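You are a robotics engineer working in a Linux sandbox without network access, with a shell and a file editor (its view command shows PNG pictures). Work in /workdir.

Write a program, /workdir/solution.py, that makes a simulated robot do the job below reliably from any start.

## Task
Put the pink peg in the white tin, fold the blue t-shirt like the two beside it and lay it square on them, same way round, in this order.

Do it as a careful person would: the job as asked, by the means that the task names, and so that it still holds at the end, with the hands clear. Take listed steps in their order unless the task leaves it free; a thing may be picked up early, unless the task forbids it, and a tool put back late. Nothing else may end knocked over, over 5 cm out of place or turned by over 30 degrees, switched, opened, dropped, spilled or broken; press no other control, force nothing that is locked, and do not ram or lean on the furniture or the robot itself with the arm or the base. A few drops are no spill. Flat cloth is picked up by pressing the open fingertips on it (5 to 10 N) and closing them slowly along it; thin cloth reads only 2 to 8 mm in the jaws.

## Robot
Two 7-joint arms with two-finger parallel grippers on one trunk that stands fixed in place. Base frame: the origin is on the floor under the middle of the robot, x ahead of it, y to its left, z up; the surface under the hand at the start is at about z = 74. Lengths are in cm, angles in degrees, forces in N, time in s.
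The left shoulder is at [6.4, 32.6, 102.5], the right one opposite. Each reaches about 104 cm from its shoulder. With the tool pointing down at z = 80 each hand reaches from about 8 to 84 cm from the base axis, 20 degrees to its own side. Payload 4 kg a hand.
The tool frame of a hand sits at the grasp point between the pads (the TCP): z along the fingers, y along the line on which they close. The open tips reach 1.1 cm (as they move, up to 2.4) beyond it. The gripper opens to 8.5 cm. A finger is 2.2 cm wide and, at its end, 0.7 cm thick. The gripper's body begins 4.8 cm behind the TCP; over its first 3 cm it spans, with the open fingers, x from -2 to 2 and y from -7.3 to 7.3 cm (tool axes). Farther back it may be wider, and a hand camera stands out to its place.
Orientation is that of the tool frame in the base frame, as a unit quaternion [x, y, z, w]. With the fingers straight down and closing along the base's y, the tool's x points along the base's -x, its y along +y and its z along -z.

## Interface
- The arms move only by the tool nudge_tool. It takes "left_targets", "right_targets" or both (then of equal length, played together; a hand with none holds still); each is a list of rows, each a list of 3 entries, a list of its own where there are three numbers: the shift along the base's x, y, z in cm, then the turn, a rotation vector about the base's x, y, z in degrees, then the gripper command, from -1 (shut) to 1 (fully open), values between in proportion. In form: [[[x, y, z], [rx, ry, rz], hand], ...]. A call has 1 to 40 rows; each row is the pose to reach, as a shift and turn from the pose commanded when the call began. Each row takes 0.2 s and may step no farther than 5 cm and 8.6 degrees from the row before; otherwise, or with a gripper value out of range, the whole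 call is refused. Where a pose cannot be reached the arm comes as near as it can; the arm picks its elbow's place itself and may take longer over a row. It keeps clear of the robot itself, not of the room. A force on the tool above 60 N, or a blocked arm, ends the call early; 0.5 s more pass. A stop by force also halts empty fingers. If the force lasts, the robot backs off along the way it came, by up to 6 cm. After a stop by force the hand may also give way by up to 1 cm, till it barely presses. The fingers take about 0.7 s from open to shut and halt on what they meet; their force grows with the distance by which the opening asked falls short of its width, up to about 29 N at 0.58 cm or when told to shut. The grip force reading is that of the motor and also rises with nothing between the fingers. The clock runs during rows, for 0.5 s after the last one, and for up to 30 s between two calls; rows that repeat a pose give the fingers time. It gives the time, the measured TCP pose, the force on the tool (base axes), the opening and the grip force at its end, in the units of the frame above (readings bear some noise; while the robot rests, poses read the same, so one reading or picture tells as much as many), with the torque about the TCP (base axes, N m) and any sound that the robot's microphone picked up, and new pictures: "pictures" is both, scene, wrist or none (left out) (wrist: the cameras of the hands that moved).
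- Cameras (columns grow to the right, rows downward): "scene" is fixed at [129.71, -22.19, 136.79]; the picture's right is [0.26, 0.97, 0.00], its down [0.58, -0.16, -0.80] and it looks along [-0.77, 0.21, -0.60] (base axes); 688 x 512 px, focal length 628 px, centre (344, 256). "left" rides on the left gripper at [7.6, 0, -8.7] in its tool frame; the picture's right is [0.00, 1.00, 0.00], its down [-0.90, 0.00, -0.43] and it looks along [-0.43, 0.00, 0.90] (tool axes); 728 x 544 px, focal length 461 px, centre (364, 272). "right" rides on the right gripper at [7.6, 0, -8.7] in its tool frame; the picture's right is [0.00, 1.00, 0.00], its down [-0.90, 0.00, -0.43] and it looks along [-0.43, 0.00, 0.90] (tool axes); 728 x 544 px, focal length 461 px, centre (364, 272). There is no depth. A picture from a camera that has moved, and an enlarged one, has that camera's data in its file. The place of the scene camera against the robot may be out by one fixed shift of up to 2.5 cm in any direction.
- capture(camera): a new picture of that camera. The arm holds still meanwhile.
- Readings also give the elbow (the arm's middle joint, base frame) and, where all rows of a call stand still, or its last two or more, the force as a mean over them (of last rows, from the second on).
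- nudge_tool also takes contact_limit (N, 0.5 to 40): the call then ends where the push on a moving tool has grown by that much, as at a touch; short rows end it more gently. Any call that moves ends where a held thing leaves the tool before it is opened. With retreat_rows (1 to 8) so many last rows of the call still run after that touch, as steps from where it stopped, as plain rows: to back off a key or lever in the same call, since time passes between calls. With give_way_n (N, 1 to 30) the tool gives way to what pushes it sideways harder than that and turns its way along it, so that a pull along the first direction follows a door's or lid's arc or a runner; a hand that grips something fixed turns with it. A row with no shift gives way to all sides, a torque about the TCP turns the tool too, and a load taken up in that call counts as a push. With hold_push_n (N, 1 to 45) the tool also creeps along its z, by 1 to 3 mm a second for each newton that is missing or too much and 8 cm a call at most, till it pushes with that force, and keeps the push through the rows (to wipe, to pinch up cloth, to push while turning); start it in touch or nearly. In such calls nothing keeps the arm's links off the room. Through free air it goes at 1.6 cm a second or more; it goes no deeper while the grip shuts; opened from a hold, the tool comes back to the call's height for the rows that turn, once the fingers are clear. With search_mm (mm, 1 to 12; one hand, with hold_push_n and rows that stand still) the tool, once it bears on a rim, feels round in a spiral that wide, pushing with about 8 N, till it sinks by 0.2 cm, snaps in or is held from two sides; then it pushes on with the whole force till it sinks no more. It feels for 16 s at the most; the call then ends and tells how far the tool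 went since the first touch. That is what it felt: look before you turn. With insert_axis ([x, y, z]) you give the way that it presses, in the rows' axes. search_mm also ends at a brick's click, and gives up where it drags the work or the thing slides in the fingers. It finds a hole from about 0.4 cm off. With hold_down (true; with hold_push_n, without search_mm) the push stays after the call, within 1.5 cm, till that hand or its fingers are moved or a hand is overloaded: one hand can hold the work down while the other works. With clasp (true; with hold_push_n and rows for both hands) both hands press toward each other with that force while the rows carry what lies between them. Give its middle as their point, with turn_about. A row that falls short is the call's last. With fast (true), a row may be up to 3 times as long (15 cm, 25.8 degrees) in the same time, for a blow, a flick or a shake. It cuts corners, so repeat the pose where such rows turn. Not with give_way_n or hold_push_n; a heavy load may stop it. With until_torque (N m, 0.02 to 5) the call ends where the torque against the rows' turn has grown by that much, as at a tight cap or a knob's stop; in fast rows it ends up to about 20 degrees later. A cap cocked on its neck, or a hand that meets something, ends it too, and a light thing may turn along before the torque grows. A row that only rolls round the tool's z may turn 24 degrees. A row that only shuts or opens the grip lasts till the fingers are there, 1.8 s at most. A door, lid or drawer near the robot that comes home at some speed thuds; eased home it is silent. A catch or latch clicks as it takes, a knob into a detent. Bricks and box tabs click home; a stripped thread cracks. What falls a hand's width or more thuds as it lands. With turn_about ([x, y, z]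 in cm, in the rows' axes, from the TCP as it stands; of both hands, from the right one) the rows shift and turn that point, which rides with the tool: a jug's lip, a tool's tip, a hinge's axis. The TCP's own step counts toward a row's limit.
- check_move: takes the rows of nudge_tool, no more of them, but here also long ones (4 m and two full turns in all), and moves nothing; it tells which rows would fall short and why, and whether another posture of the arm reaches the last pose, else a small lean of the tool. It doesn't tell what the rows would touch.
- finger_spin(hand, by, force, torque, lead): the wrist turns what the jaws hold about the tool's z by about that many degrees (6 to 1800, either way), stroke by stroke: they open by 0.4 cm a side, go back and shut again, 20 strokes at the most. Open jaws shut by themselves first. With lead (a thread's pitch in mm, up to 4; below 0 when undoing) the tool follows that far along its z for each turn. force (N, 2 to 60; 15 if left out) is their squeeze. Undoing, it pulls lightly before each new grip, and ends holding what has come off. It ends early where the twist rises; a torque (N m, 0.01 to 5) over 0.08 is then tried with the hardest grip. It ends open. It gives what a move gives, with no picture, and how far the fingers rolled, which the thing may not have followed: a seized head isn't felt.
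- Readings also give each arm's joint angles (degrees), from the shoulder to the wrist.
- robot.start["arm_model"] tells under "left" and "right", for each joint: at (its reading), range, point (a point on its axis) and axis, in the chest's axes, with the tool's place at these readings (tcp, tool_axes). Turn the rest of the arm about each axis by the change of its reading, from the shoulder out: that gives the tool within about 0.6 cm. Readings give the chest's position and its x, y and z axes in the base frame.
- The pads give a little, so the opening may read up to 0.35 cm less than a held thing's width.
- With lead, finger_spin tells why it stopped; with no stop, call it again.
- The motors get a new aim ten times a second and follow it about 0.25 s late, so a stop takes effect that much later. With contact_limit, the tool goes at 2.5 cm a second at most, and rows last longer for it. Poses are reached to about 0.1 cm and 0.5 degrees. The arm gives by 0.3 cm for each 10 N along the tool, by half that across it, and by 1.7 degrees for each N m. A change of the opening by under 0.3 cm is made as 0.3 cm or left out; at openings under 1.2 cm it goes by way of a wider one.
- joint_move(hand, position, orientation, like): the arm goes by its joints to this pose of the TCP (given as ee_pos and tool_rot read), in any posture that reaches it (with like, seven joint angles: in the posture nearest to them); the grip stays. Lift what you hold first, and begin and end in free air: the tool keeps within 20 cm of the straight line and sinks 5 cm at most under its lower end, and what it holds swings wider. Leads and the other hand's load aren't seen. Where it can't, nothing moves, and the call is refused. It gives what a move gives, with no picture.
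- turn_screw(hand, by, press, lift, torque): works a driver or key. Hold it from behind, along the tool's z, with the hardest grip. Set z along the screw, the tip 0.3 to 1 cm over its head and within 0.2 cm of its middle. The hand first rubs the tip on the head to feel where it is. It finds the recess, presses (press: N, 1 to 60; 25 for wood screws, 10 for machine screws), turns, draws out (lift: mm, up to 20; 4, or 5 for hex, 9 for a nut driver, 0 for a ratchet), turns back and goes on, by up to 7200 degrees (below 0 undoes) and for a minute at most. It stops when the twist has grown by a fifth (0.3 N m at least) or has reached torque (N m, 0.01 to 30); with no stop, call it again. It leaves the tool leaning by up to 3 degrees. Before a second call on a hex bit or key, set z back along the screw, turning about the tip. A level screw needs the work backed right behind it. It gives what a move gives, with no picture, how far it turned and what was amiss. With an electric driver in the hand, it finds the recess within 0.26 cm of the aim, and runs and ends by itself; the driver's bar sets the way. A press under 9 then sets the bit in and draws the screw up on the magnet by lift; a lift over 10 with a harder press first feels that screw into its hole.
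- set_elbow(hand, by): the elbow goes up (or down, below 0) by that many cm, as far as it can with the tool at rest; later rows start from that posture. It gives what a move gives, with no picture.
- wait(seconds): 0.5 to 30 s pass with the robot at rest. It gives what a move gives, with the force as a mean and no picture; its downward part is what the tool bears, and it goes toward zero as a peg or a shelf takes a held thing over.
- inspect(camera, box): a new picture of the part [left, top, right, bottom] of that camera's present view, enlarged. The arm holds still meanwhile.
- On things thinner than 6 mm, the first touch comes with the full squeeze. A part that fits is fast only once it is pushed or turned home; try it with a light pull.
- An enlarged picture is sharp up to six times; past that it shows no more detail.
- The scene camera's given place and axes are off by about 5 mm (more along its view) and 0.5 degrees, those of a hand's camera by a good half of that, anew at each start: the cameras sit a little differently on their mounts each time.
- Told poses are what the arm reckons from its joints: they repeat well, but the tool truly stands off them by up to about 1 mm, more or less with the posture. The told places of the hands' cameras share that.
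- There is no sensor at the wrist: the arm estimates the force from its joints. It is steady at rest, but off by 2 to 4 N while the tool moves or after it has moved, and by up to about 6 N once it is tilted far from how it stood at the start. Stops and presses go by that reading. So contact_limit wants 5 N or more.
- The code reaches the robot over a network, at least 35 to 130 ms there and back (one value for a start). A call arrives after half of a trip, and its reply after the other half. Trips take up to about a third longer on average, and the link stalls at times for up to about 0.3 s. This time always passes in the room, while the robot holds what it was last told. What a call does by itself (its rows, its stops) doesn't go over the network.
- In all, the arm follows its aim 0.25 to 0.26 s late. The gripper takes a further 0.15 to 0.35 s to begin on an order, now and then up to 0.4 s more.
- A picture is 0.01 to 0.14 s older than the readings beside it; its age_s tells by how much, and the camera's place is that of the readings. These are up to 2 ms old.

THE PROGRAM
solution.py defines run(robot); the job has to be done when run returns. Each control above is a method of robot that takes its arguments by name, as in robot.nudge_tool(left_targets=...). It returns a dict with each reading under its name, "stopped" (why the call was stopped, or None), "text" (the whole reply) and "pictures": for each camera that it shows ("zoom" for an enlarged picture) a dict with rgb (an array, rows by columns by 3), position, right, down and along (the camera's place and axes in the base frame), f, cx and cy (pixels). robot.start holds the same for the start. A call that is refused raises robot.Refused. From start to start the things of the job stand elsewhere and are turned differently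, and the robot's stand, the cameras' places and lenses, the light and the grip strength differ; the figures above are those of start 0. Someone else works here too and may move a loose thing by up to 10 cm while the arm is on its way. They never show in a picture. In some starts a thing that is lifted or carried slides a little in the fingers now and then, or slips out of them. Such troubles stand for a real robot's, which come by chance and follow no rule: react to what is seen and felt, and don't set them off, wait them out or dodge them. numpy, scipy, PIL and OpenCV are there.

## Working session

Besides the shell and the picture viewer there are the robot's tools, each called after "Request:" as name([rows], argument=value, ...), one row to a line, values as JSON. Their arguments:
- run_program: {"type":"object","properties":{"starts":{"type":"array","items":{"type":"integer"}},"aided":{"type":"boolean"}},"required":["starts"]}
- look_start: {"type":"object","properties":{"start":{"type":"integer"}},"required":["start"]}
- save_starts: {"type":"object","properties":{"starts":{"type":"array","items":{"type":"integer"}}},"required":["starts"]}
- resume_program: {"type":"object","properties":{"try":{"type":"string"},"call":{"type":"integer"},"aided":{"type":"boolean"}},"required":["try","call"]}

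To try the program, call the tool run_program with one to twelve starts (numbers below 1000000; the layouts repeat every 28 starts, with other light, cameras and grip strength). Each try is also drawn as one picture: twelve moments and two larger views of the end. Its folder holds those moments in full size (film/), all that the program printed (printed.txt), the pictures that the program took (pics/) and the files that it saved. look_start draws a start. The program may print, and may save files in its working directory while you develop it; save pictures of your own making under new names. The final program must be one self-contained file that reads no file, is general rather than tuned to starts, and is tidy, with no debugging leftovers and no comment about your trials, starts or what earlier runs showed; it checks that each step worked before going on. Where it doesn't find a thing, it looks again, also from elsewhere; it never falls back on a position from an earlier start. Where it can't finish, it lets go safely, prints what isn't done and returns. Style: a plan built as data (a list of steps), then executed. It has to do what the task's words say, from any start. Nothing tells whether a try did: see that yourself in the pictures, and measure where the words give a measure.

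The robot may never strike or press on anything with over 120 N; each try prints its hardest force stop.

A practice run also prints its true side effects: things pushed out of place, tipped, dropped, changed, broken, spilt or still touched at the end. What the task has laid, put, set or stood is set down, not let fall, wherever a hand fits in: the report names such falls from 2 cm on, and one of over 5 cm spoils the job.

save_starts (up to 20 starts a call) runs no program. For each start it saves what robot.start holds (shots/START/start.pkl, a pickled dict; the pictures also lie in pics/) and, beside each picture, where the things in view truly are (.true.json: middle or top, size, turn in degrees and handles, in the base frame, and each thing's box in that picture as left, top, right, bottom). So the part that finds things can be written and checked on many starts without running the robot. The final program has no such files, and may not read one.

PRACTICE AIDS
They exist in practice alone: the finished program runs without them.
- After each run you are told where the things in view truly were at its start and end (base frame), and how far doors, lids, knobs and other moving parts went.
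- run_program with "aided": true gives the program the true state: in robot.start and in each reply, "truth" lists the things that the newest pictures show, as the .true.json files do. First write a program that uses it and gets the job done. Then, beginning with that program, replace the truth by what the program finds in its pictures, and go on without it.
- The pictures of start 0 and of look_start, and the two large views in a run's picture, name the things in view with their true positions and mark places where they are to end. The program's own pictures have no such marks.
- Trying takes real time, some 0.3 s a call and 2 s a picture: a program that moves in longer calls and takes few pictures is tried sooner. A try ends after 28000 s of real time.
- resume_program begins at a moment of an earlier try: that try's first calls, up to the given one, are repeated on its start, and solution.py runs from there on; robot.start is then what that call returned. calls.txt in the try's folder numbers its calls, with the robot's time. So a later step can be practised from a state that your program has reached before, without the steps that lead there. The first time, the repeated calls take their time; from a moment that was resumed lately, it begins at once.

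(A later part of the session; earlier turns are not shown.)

View /workdir/view/m0.png

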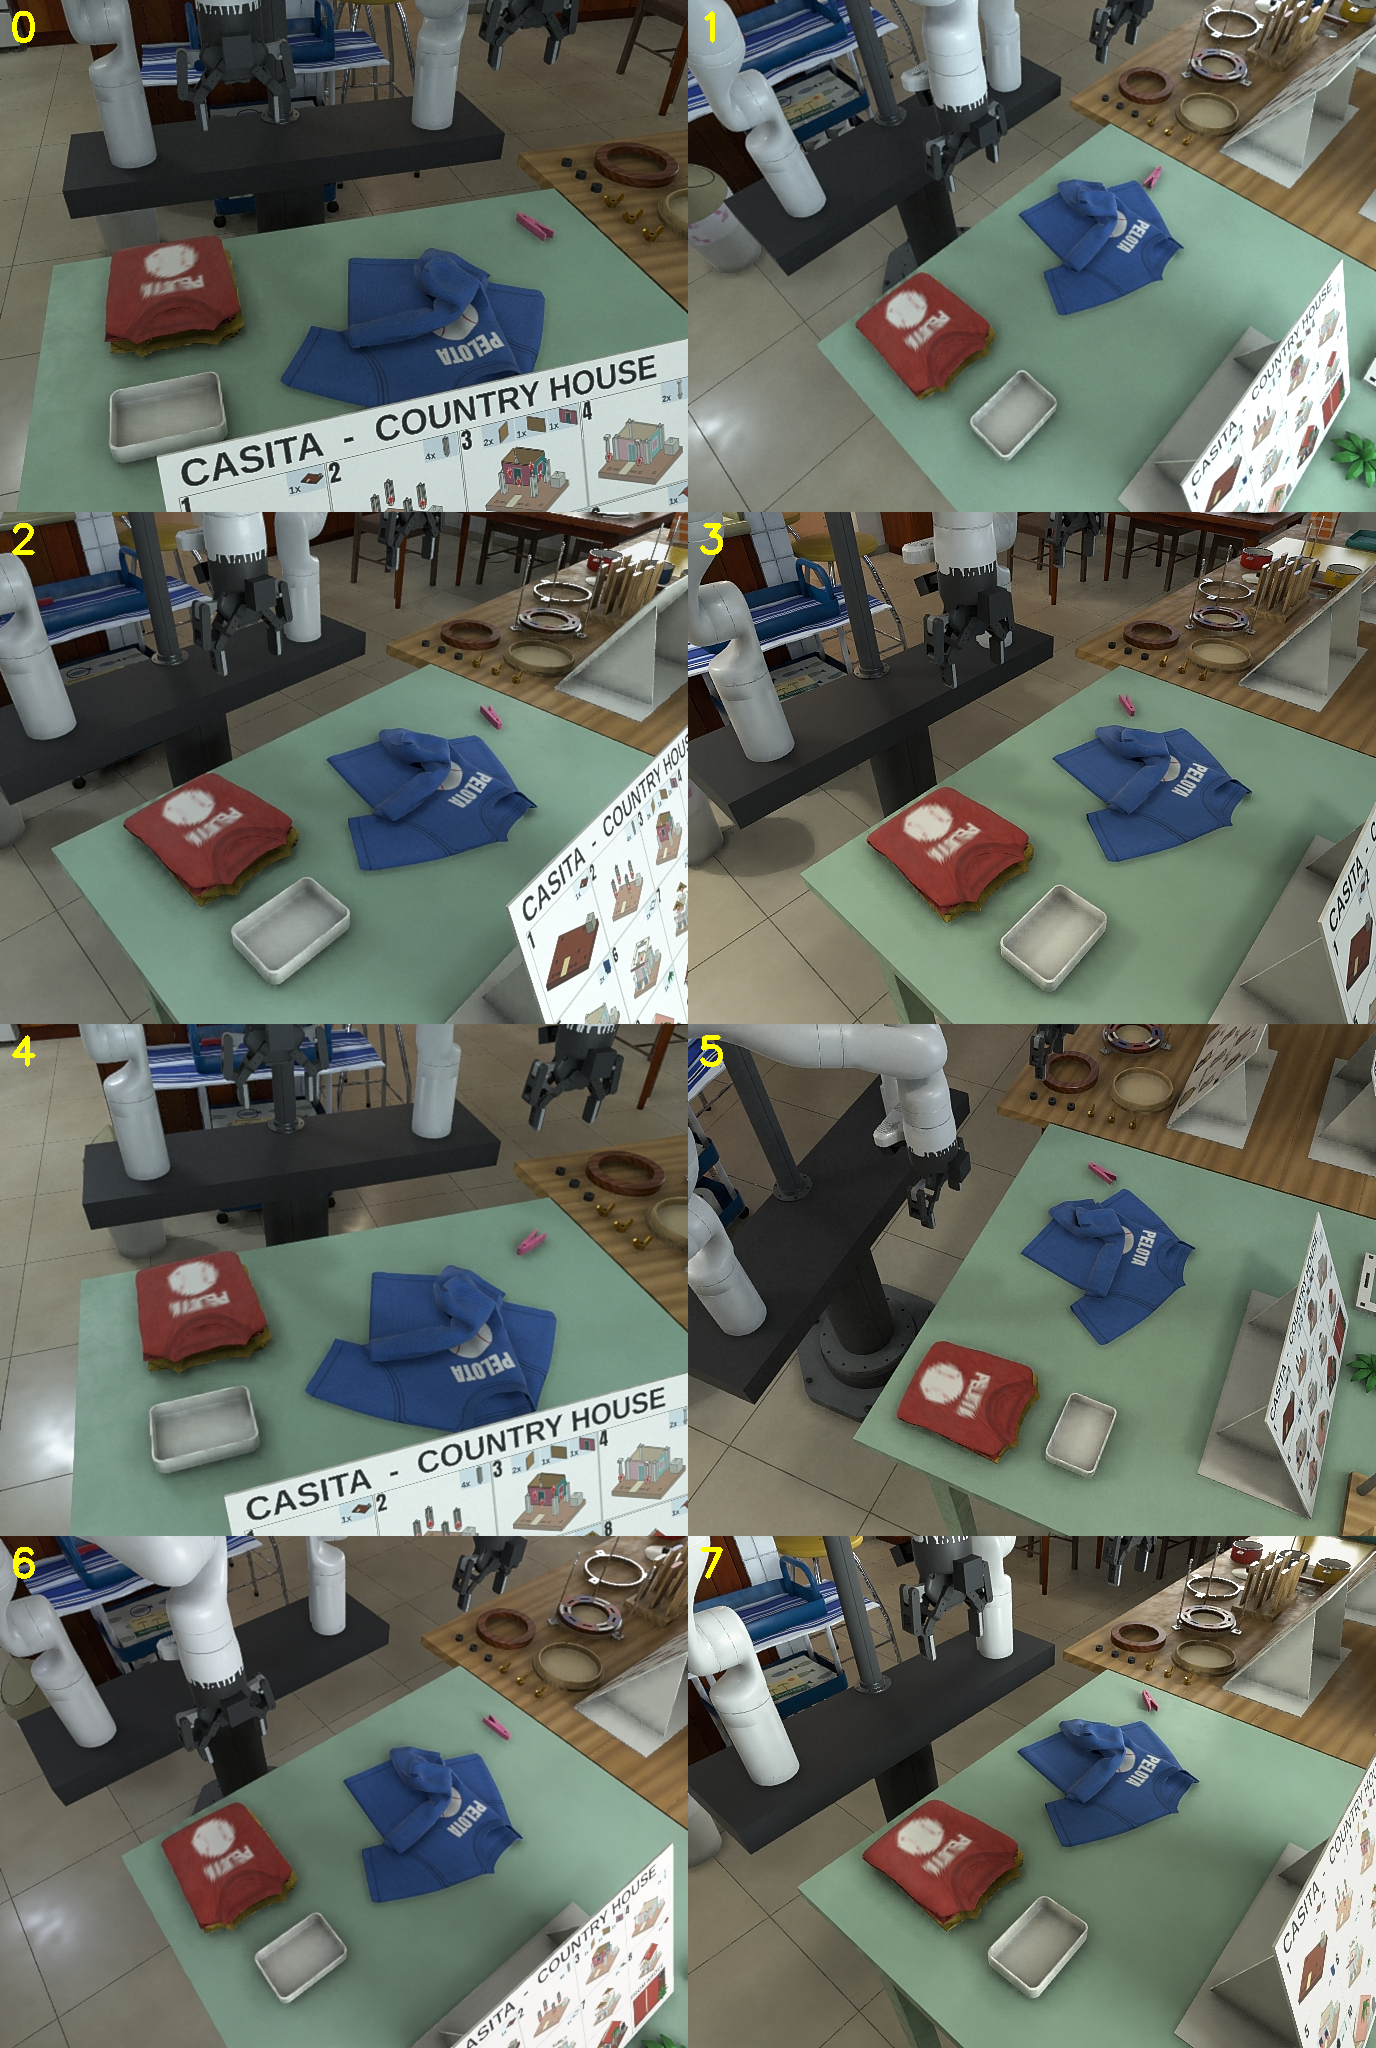

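View /workdir/view/m8.png

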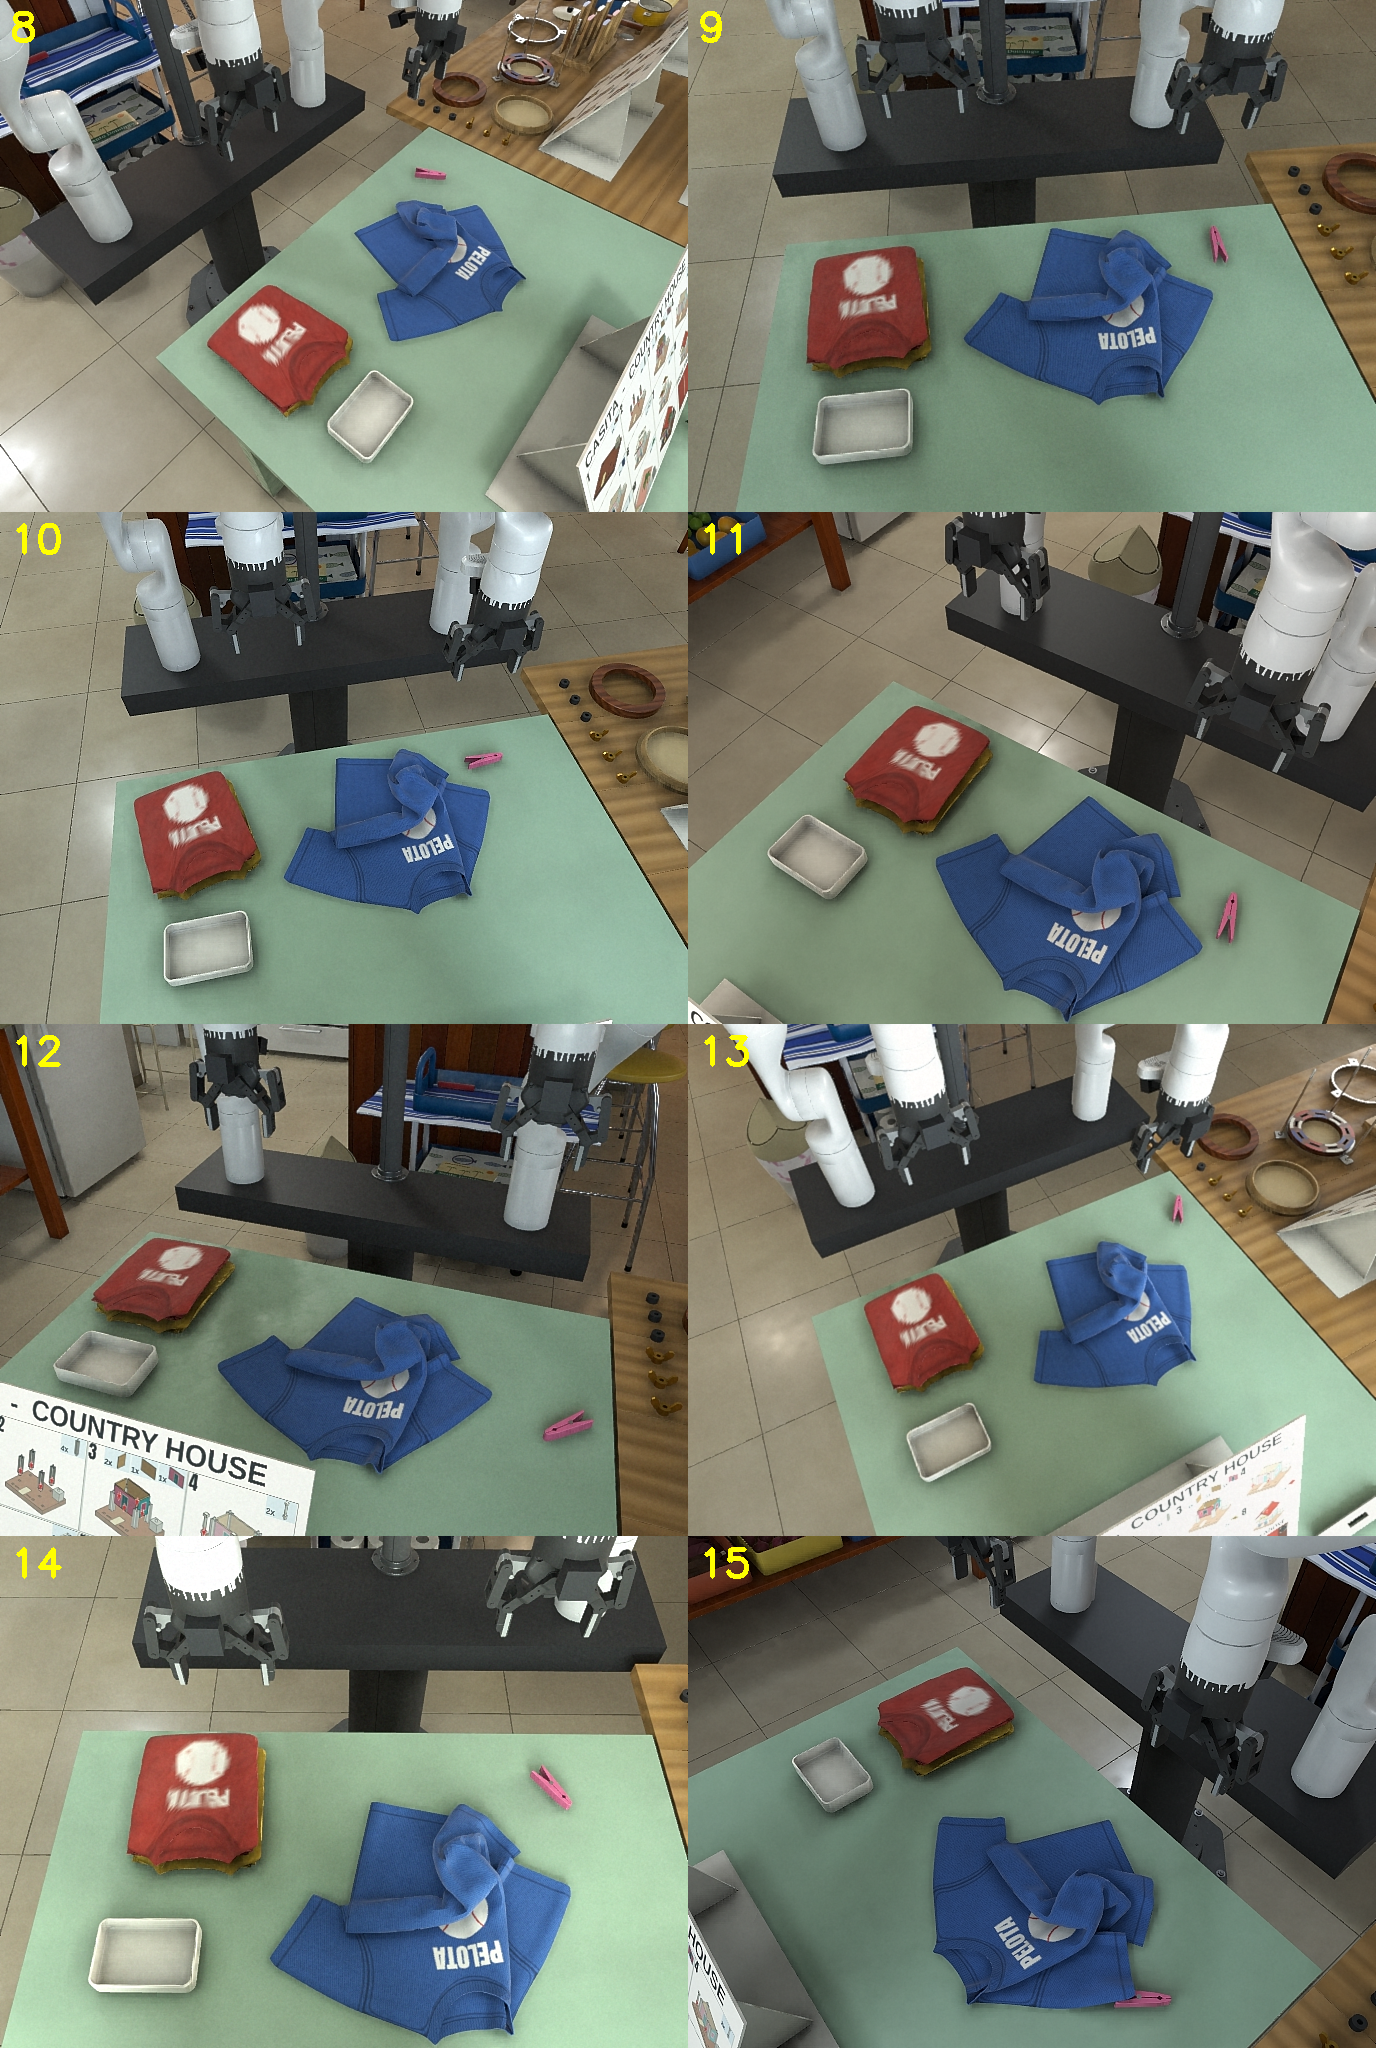

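View /workdir/view/m16.png

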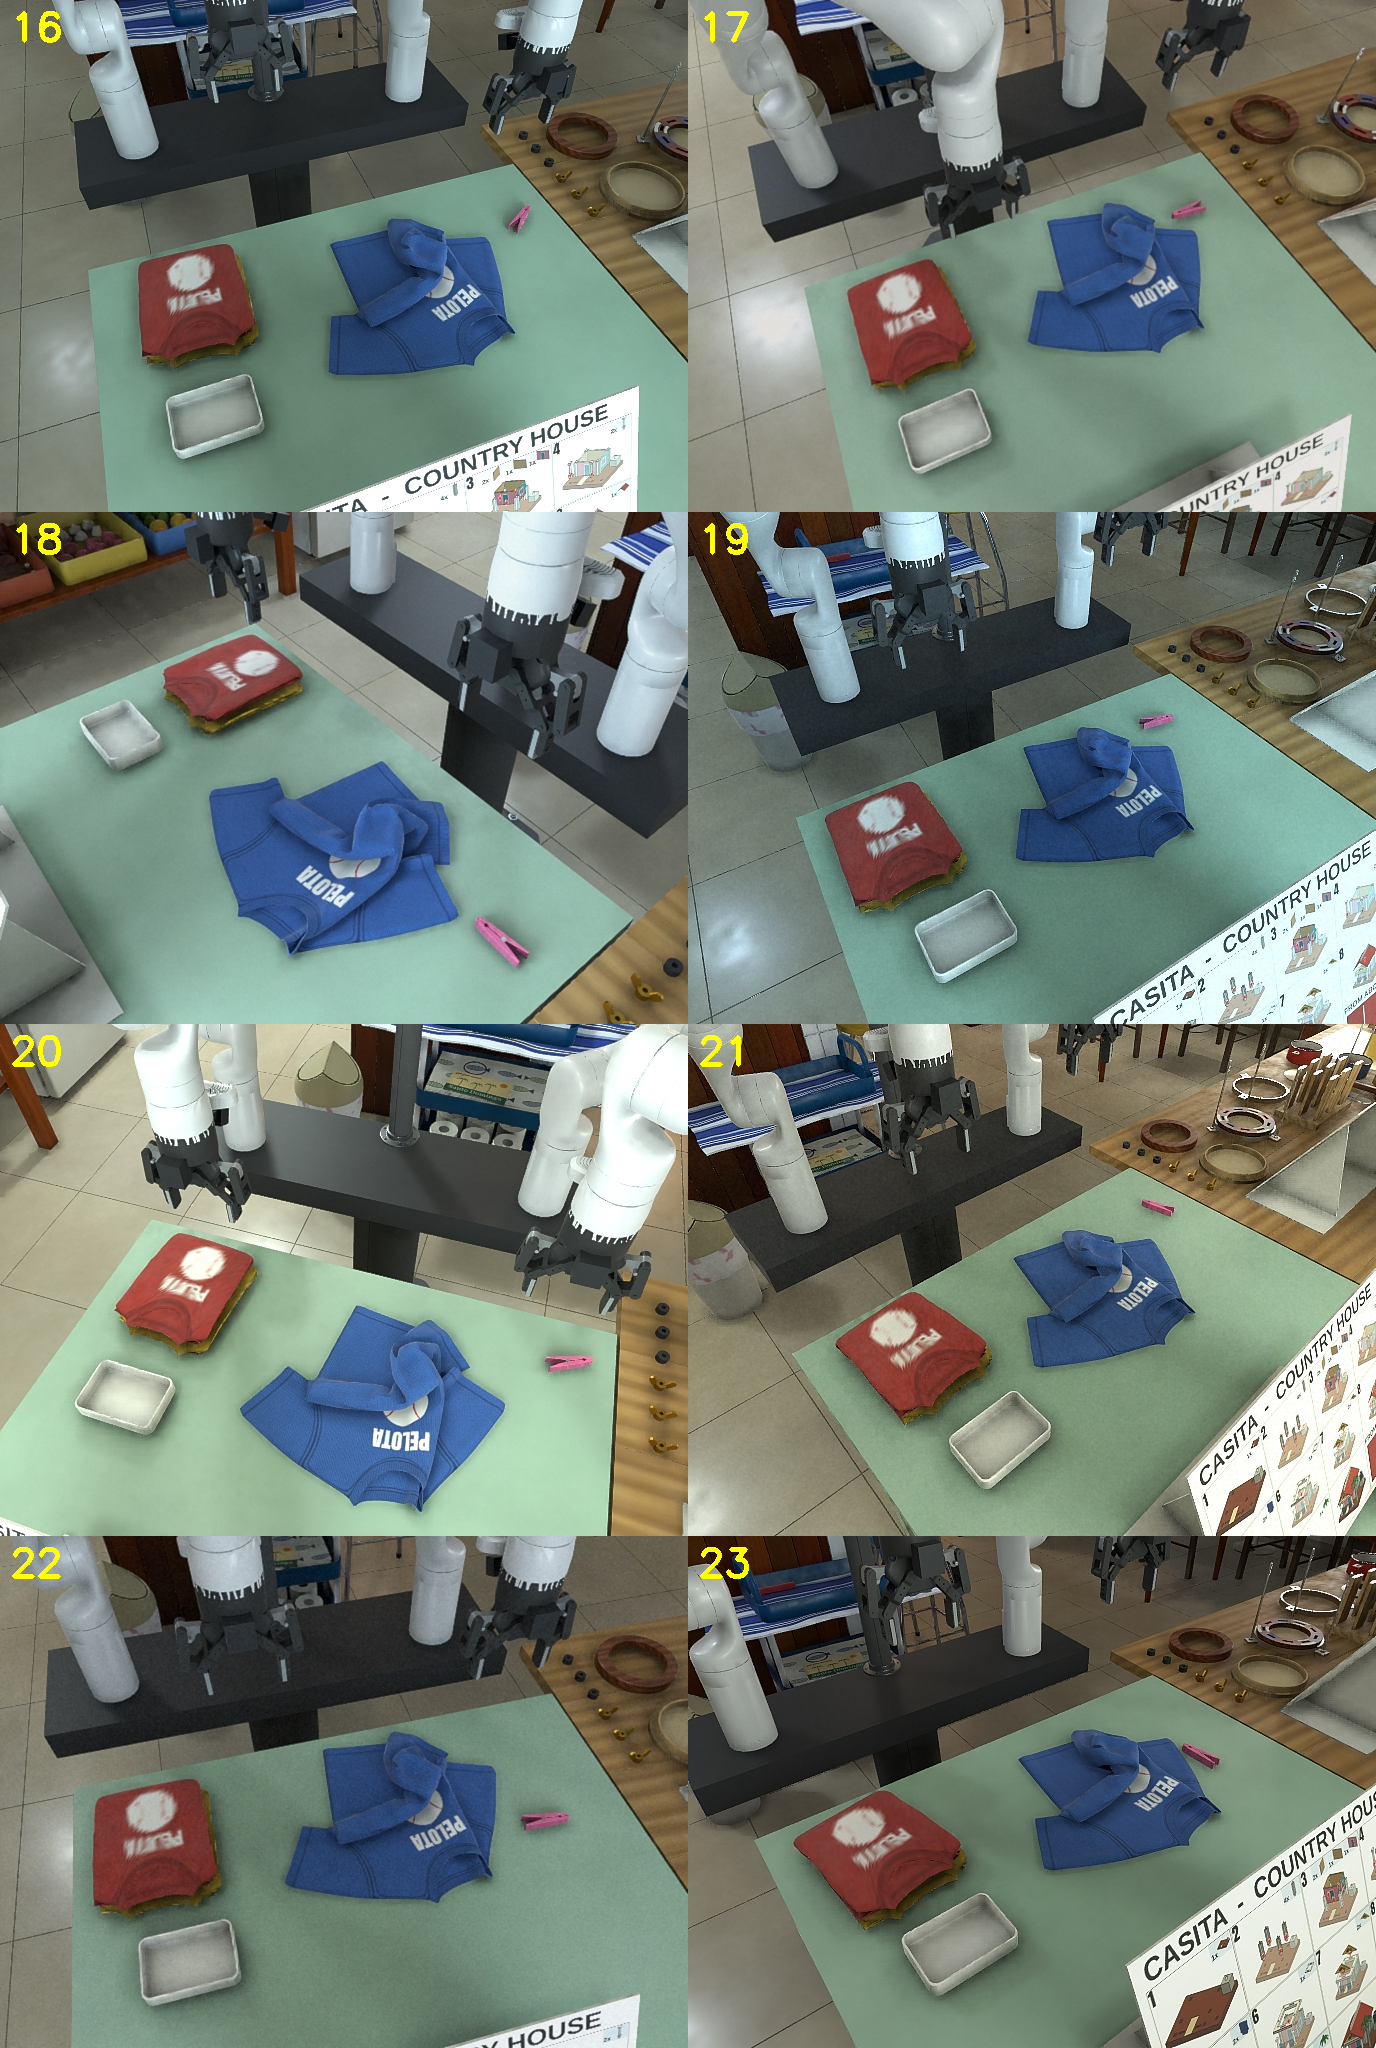

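View /workdir/view/m24.png

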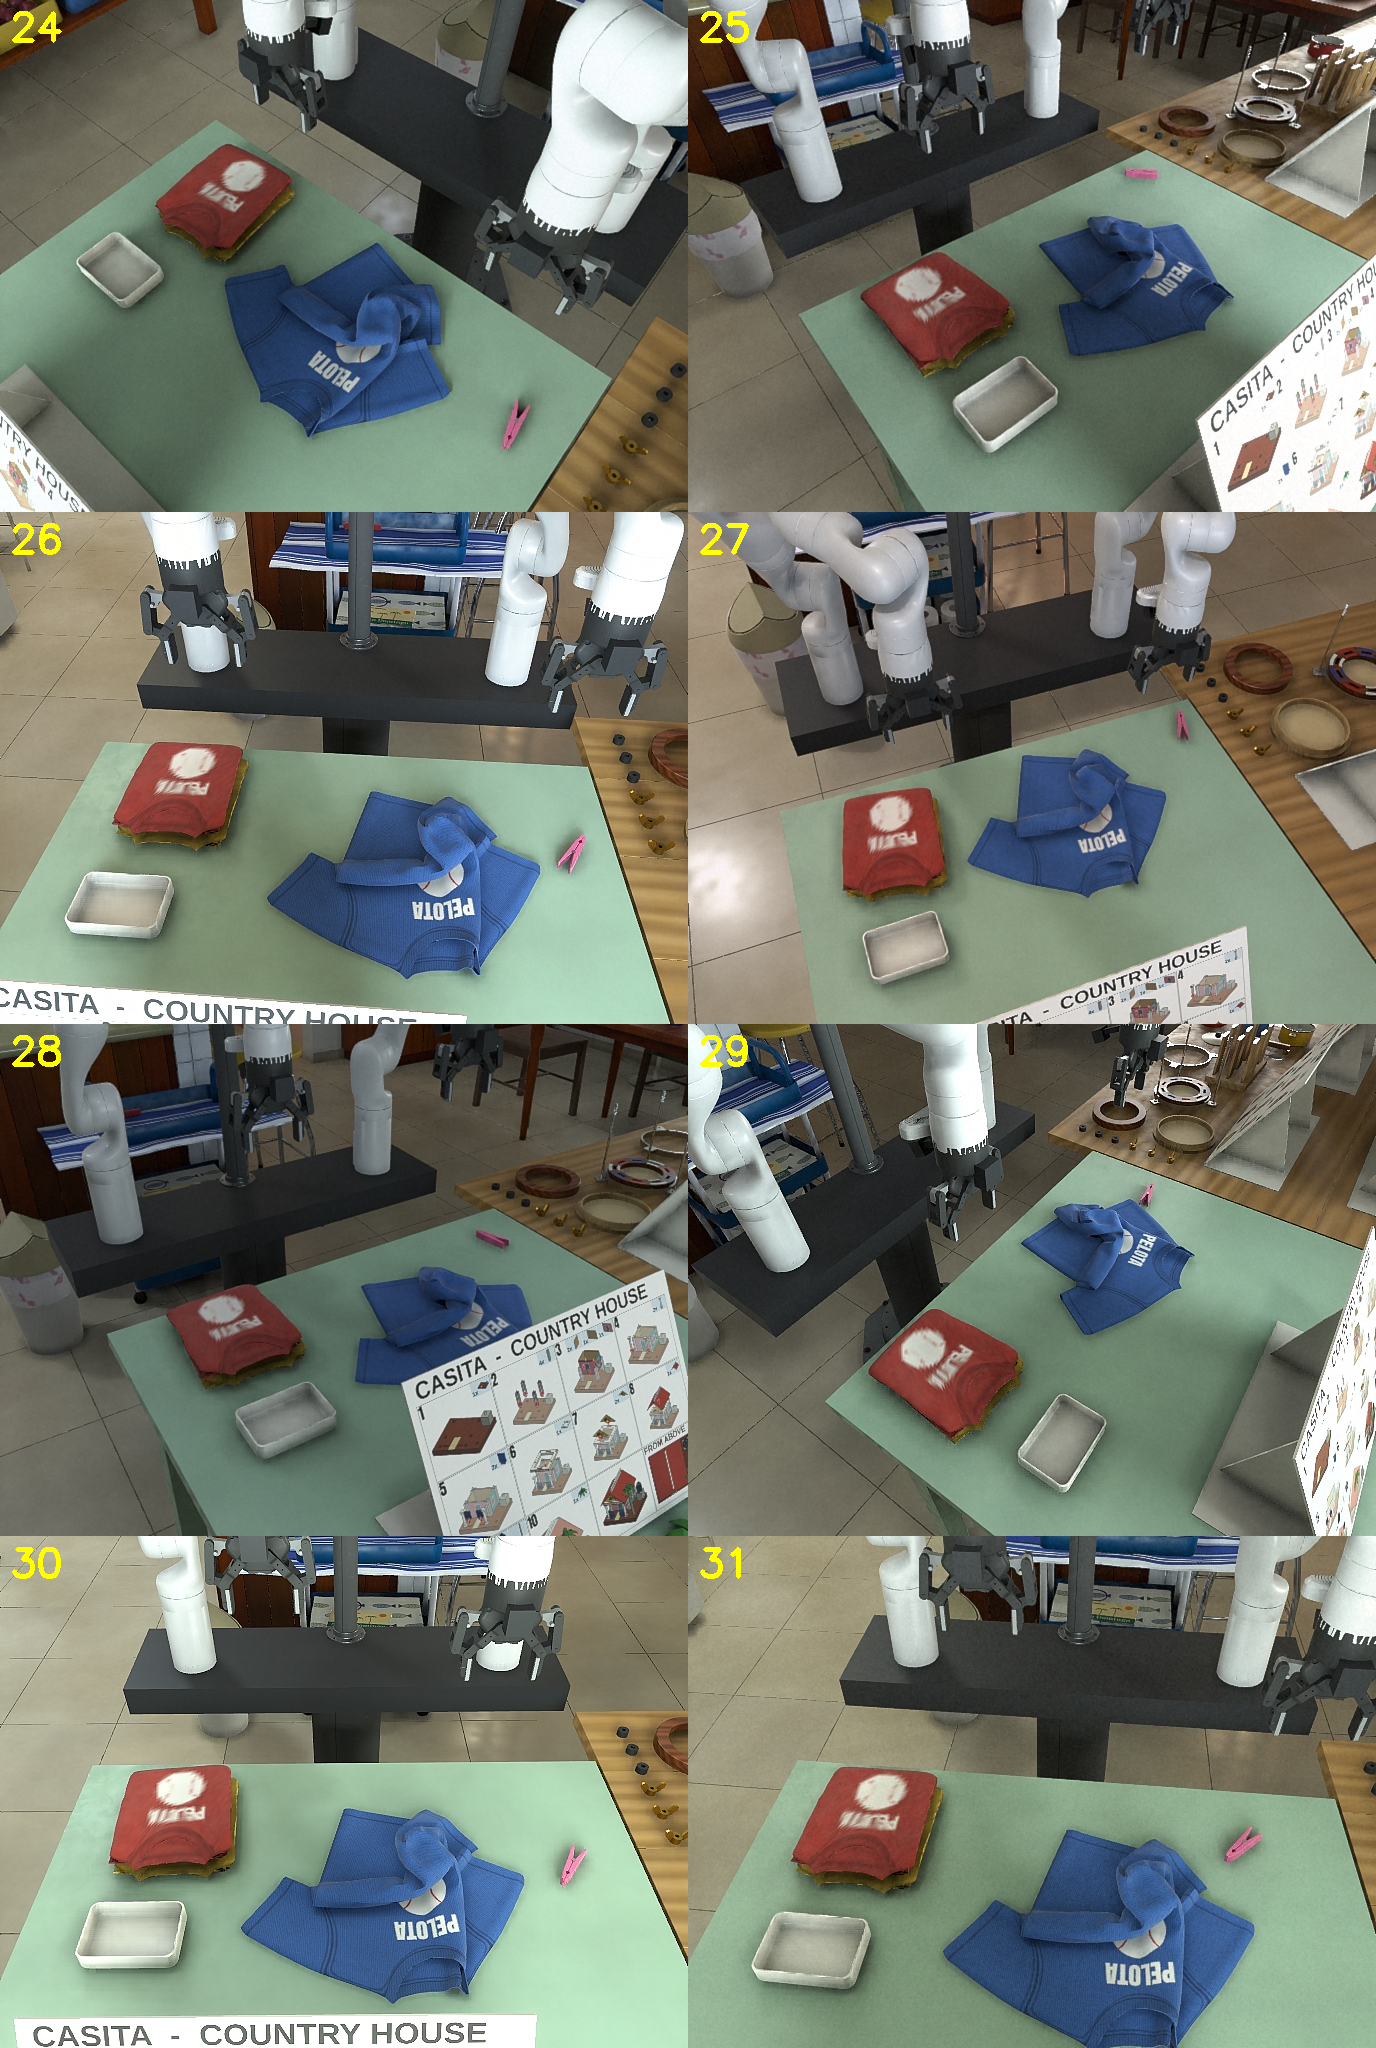

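```bash
cd /workdir; cat > dev/tab.py <<'E'
import json,pickle
for s in range(32):
    T={}
    for c in ('scene','left','right'):
        for t in json.load(open(f'shots/{s}/pics/000_{c}.true.json'))['things']: T[t['name']]=t
    b=T['blue t-shirt'];r=T['folded red t-shirt'];y=T['folded yellow t-shirt'];p=T['pink peg'];w=T['white tin']
    print(s,'B',b['centre'][:2],'nk',b['neck'][:2],b['lies_open'],'R',r['centre'],r['yaw'],'Y',y['centre'][:2],y['yaw'],'P',p['centre'][:2],p['yaw'],'T',w['centre'][:2],w['yaw'],w['foot_top_z'][0])
E
python3 dev/tab.py; python3 -c "import numpy,scipy,cv2,PIL;print(numpy.__version__,scipy.__version__,cv2.__version__)"; python3 -c "import numba" ; python3 -c "import matplotlib"; ls /usr/local/lib/python3.13/site-packages
```

```text
0 B [68.8, 7.7] nk [85.3, 9.7] 0.58 R [54.2, -27.7, 77.1] -91.0 Y [55.2, -27.5] -94.0 P [51.6, 33.4] -164.0 T [77.2, -29.5] -90.0 74.0
1 B [61.4, 8.1] nk [77.7, 11.9] 0.58 R [54.1, -35.2, 77.1] -90.0 Y [55.1, -34.9] -92.0 P [61.0, 29.7] 101.0 T [77.2, -34.5] -90.0 74.0
2 B [68.9, 7.6] nk [85.3, 10.4] 0.58 R [55.6, -27.5, 77.1] -86.0 Y [56.8, -26.8] -88.0 P [65.0, 33.4] -32.0 T [77.2, -29.5] -90.0 74.0
3 B [68.5, 10.0] nk [84.9, 12.7] 0.58 R [55.1, -28.2, 77.1] -91.0 Y [56.1, -28.0] -94.0 P [52.5, 28.1] -41.0 T [77.2, -29.5] -90.0 74.0
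2.3.5 1.16.1 4.12.0Traceback (most recent call last):
  File "/workdir/dev/tab.py", line 6, in <module>
    b=T['blue t-shirt'];r=T['folded red t-shirt'];y=T['folded yellow t-shirt'];p=T['pink peg'];w=T['white tin']
                                                                                                 ~^^^^^^^^^^^^^
KeyError: 'white tin'
Traceback (most recent call last):
  File "<string>", line 1, in <module>
    import numba
ModuleNotFoundError: No module named 'numba'
Traceback (most recent call last):
  File "<string>", line 1, in <module>
    import matplotlib
ModuleNotFoundError: No module named 'matplotlib'
```

Request:
look_start(start=14)

```text
t: 0.0
left_ee_pos: [44.11, 13.15, 106.39]
left_tool_rot: [-0.001, 1.0, 0.0, 0.0]
left_contact_force: [0.0, 0.0, 0.0]
left_ft_torque: [0.0, 0.0, 0.0]
left_gripper_width: 8.53
left_grip_force: 0.1
left_joint angles: [-2.0, 21.8, -43.4, 82.3, 14.9, 81.7, 138.5]
left_elbow: [21.19, 34.29, 141.7]
right_ee_pos: [49.38, -22.76, 103.92]
right_tool_rot: [0.0, 1.0, 0.0, 0.001]
right_contact_force: [0.0, 0.0, 0.0]
right_ft_torque: [0.0, 0.0, 0.0]
right_gripper_width: 8.53
right_grip_force: 0.1
right_joint angles: [-25.4, 32.9, -65.9, 82.7, 30.0, 83.4, 139.7]
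right_elbow: [25.8, -43.4, 138.1]
chest position: [-0.0, 0.01, 102.47]
chest axes: [[1.0, 0.0004, 0.0], [-0.0004, 1.0, 0.0], [0.0, 0.0, 1.0]]
pictures: runs/003_start14/pics/000_scene.png, runs/003_start14/pics/000_right.png, runs/003_start14/pics/000_left.png
```

```bash
cd /workdir; cat > dev/tab.py <<'E'
import json,pickle
for s in range(32):
    T={}
    for c in ('scene','left','right'):
        for t in json.load(open(f'shots/{s}/pics/000_{c}.true.json'))['things']: T[t['name']]=t
    b=T['blue t-shirt'];r=T['folded red t-shirt'];y=T['folded yellow t-shirt'];p=T['pink peg'];w=T.get('white tin',{'centre':[0,0],'yaw':0,'foot_top_z':[0]})
    d=pickle.load(open(f'shots/{s}/start.pkl','rb'))
    print(s,'B',b['centre'][:2],'nk',b['neck'][:2],'R',r['centre'],r['yaw'],'Y',y['centre'][:2],y['yaw'],'P',p['centre'][:2],p['yaw'],'T',w['centre'][:2],w['yaw'],w['foot_top_z'][0], [round(a) for a in d['left_joint angles'][:3]],[round(a) for a in d['right_joint angles'][:3]])
E
python3 dev/tab.py
```

```text
0 B [68.8, 7.7] nk [85.3, 9.7] R [54.2, -27.7, 77.1] -91.0 Y [55.2, -27.5] -94.0 P [51.6, 33.4] -164.0 T [77.2, -29.5] -90.0 74.0 [132, -48, 80] [0, 32, -36]
1 B [61.4, 8.1] nk [77.7, 11.9] R [54.1, -35.2, 77.1] -90.0 Y [55.1, -34.9] -92.0 P [61.0, 29.7] 101.0 T [77.2, -34.5] -90.0 74.0 [-26, 32, -68] [-7, 31, -45]
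2 B [68.9, 7.6] nk [85.3, 10.4] R [55.6, -27.5, 77.1] -86.0 Y [56.8, -26.8] -88.0 P [65.0, 33.4] -32.0 T [77.2, -29.5] -90.0 74.0 [-15, 26, -46] [-3, 33, -41]
3 B [68.5, 10.0] nk [84.9, 12.7] R [55.1, -28.2, 77.1] -91.0 Y [56.1, -28.0] -94.0 P [52.5, 28.1] -41.0 T [77.2, -29.5] -90.0 74.0 [1, 12, -25] [-6, 31, -42]
4 B [70.3, 8.1] nk [87.0, 8.9] R [54.7, -27.6, 77.1] -88.0 Y [55.7, -27.1] -90.0 P [53.3, 32.2] -61.0 T [0, 0] 0 0 [-31, 39, -61] [8, 23, -33]
5 B [67.0, 12.4] nk [83.4, 15.4] R [56.2, -31.4, 77.1] -88.0 Y [57.2, -30.9] -90.0 P [58.1, 32.8] 160.0 T [0, 0] 0 0 [-43, 28, -73] [1, 21, -38]
6 B [67.5, 13.3] nk [83.6, 17.7] R [55.1, -25.9, 77.1] -93.0 Y [56.1, -25.9] -96.0 P [61.1, 40.1] -5.0 T [77.2, -24.5] -90.0 74.0 [36, 29, 66] [-6, 31, -41]
7 B [56.6, 11.2] nk [73.0, 13.9] R [50.4, -27.6, 77.1] -87.0 Y [51.4, -27.0] -90.0 P [51.5, 37.2] 138.0 T [0, 0] 0 0 [-15, 18, -32] [-2, 19, -39]
8 B [66.3, 7.8] nk [83.0, 9.3] R [56.8, -30.0, 77.1] -88.0 Y [57.9, -29.5] -90.0 P [51.4, 27.6] 28.0 T [0, 0] 0 0 [-23, 37, -69] [-19, 20, -58]
9 B [54.5, 13.2] nk [71.2, 14.3] R [52.1, -25.1, 77.1] -86.0 Y [53.3, -24.5] -89.0 P [44.4, 35.5] 174.0 T [0, 0] 0 0 [-33, 27, -63] [13, 19, -24]
10 B [59.8, 6.2] nk [76.1, 9.5] R [56.0, -31.0, 77.1] -77.0 Y [57.0, -29.7] -80.0 P [49.7, 26.2] 93.0 T [0, 0] 0 0 [-23, 39, -70] [1, 21, -39]
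11 B [60.4, 13.5] nk [76.9, 16.4] R [55.1, -22.2, 77.1] -88.0 Y [56.2, -21.7] -90.0 P [52.0, 33.2] -168.0 T [0, 0] 0 0 [-19, 22, -44] [8, 21, -32]
12 B [60.3, 14.1] nk [76.9, 16.4] R [51.5, -26.8, 77.1] -89.0 Y [52.5, -26.5] -92.0 P [62.4, 43.1] -47.0 T [72.2, -24.5] -90.0 74.0 [-53, 38, -94] [4, 22, -36]
13 B [62.1, 7.1] nk [78.5, 9.8] R [49.7, -31.4, 77.1] -88.0 Y [50.7, -30.9] -91.0 P [46.5, 33.4] 143.0 T [0, 0] 0 0 [-8, 28, -38] [-16, 15, -49]
14 B [64.6, 3.8] nk [80.9, 7.3] R [48.9, -30.5, 77.1] -89.0 Y [49.9, -30.1] -91.0 P [45.7, 21.8] 33.0 T [72.2, -34.5] -90.0 74.0 [-2, 22, -43] [-25, 33, -66]
15 B [58.6, 22.8] nk [75.4, 23.4] R [49.9, -18.4, 77.1] -94.0 Y [50.9, -18.4] -96.0 P [58.0, 41.5] 139.0 T [72.2, -19.5] -90.0 74.0 [-47, 39, -90] [6, 22, -33]
16 B [64.1, 9.9] nk [79.6, 16.1] R [55.7, -28.7, 77.1] -94.0 Y [56.7, -28.7] -96.0 P [56.1, 36.2] 125.0 T [0, 0] 0 0 [-31, 44, -67] [2, 21, -38]
17 B [56.2, 16.8] nk [72.6, 19.6] R [51.4, -24.5, 77.1] -89.0 Y [52.4, -24.1] -92.0 P [49.1, 36.6] -92.0 T [72.2, -24.5] -90.0 74.0 [-50, 40, -95] [10, 36, -31]
18 B [57.3, 22.0] nk [73.3, 26.8] R [50.4, -20.0, 77.1] -90.0 Y [51.4, -19.8] -93.0 P [51.7, 45.9] -88.0 T [72.2, -19.5] -90.0 74.0 [24, 22, 46] [14, 36, -25]
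19 B [62.3, 1.9] nk [78.8, 4.4] R [56.0, -37.9, 77.1] -90.0 Y [57.0, -37.6] -93.0 P [53.1, 23.4] 76.0 T [77.2, -34.5] -90.0 74.0 [-5, 14, -35] [-27, 31, -66]
20 B [58.8, 15.0] nk [74.8, 19.8] R [50.4, -24.8, 77.1] -95.0 Y [51.4, -25.0] -98.0 P [43.8, 41.9] 113.0 T [72.2, -24.5] -90.0 74.0 [-41, 41, -73] [-1, 31, -37]
21 B [64.1, 1.5] nk [80.6, 4.0] R [55.3, -35.6, 77.1] -85.0 Y [56.5, -34.8] -88.0 P [56.2, 29.8] -163.0 T [77.2, -34.5] -90.0 74.0 [-2, 14, -32] [-23, 32, -64]
22 B [48.8, 12.8] nk [64.9, 17.3] R [46.7, -27.9, 77.1] -91.0 Y [47.7, -27.7] -94.0 P [57.7, 34.3] 83.0 T [67.2, -24.5] -90.0 74.0 [-11, 20, -28] [15, 23, -25]
23 B [59.3, 14.9] nk [75.4, 19.1] R [51.5, -26.4, 77.1] -81.0 Y [52.6, -25.3] -83.0 P [63.1, 33.1] -174.0 T [72.2, -24.5] -90.0 74.0 [-14, 23, -39] [6, 22, -34]
24 B [55.3, 13.2] nk [71.8, 15.7] R [49.9, -22.1, 77.1] -85.0 Y [51.1, -21.3] -88.0 P [51.6, 41.8] 11.0 T [72.2, -24.5] -90.0 74.0 [-38, 26, -55] [16, 25, -25]
25 B [68.6, 1.8] nk [84.9, 5.3] R [55.6, -32.6, 77.1] -86.0 Y [56.8, -32.0] -89.0 P [47.6, 28.5] -136.0 T [77.2, -34.5] -90.0 74.0 [-28, 26, -58] [-25, 34, -64]
26 B [61.7, 13.7] nk [78.1, 16.7] R [49.0, -26.7, 77.1] -91.0 Y [50.0, -26.5] -94.0 P [56.7, 37.5] 147.0 T [72.2, -29.5] -90.0 74.0 [29, 28, 47] [-8, 30, -46]
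27 B [56.2, 4.0] nk [72.8, 4.0] R [51.0, -31.9, 77.1] -100.0 Y [52.0, -32.1] -103.0 P [42.3, 33.9] 159.0 T [72.2, -34.5] -90.0 74.0 [-11, 27, -38] [-26, 33, -64]
28 B [68.8, 7.7] nk [85.3, 9.8] R [54.2, -27.7, 77.1] -91.0 Y [55.2, -27.5] -94.0 P [51.6, 33.5] -164.0 T [0, 0] 0 0 [-23, 22, -48] [1, 22, -39]
29 B [61.4, 8.2] nk [77.7, 12.0] R [54.1, -35.2, 77.1] -90.0 Y [55.1, -34.9] -92.0 P [61.0, 29.7] 101.0 T [77.2, -34.5] -90.0 74.0 [-30, 40, -65] [-16, 32, -51]
30 B [68.9, 7.6] nk [85.3, 10.4] R [55.6, -27.5, 77.1] -86.0 Y [56.8, -26.8] -88.0 P [65.0, 33.4] -32.0 T [0, 0] 0 0 [-14, 29, -45] [9, 20, -29]
31 B [68.5, 10.0] nk [84.9, 12.7] R [55.1, -28.2, 77.1] -91.0 Y [56.1, -28.0] -94.0 P [52.5, 28.1] -41.0 T [0, 0] 0 0 [-30, 37, -57] [6, 22, -34]
```

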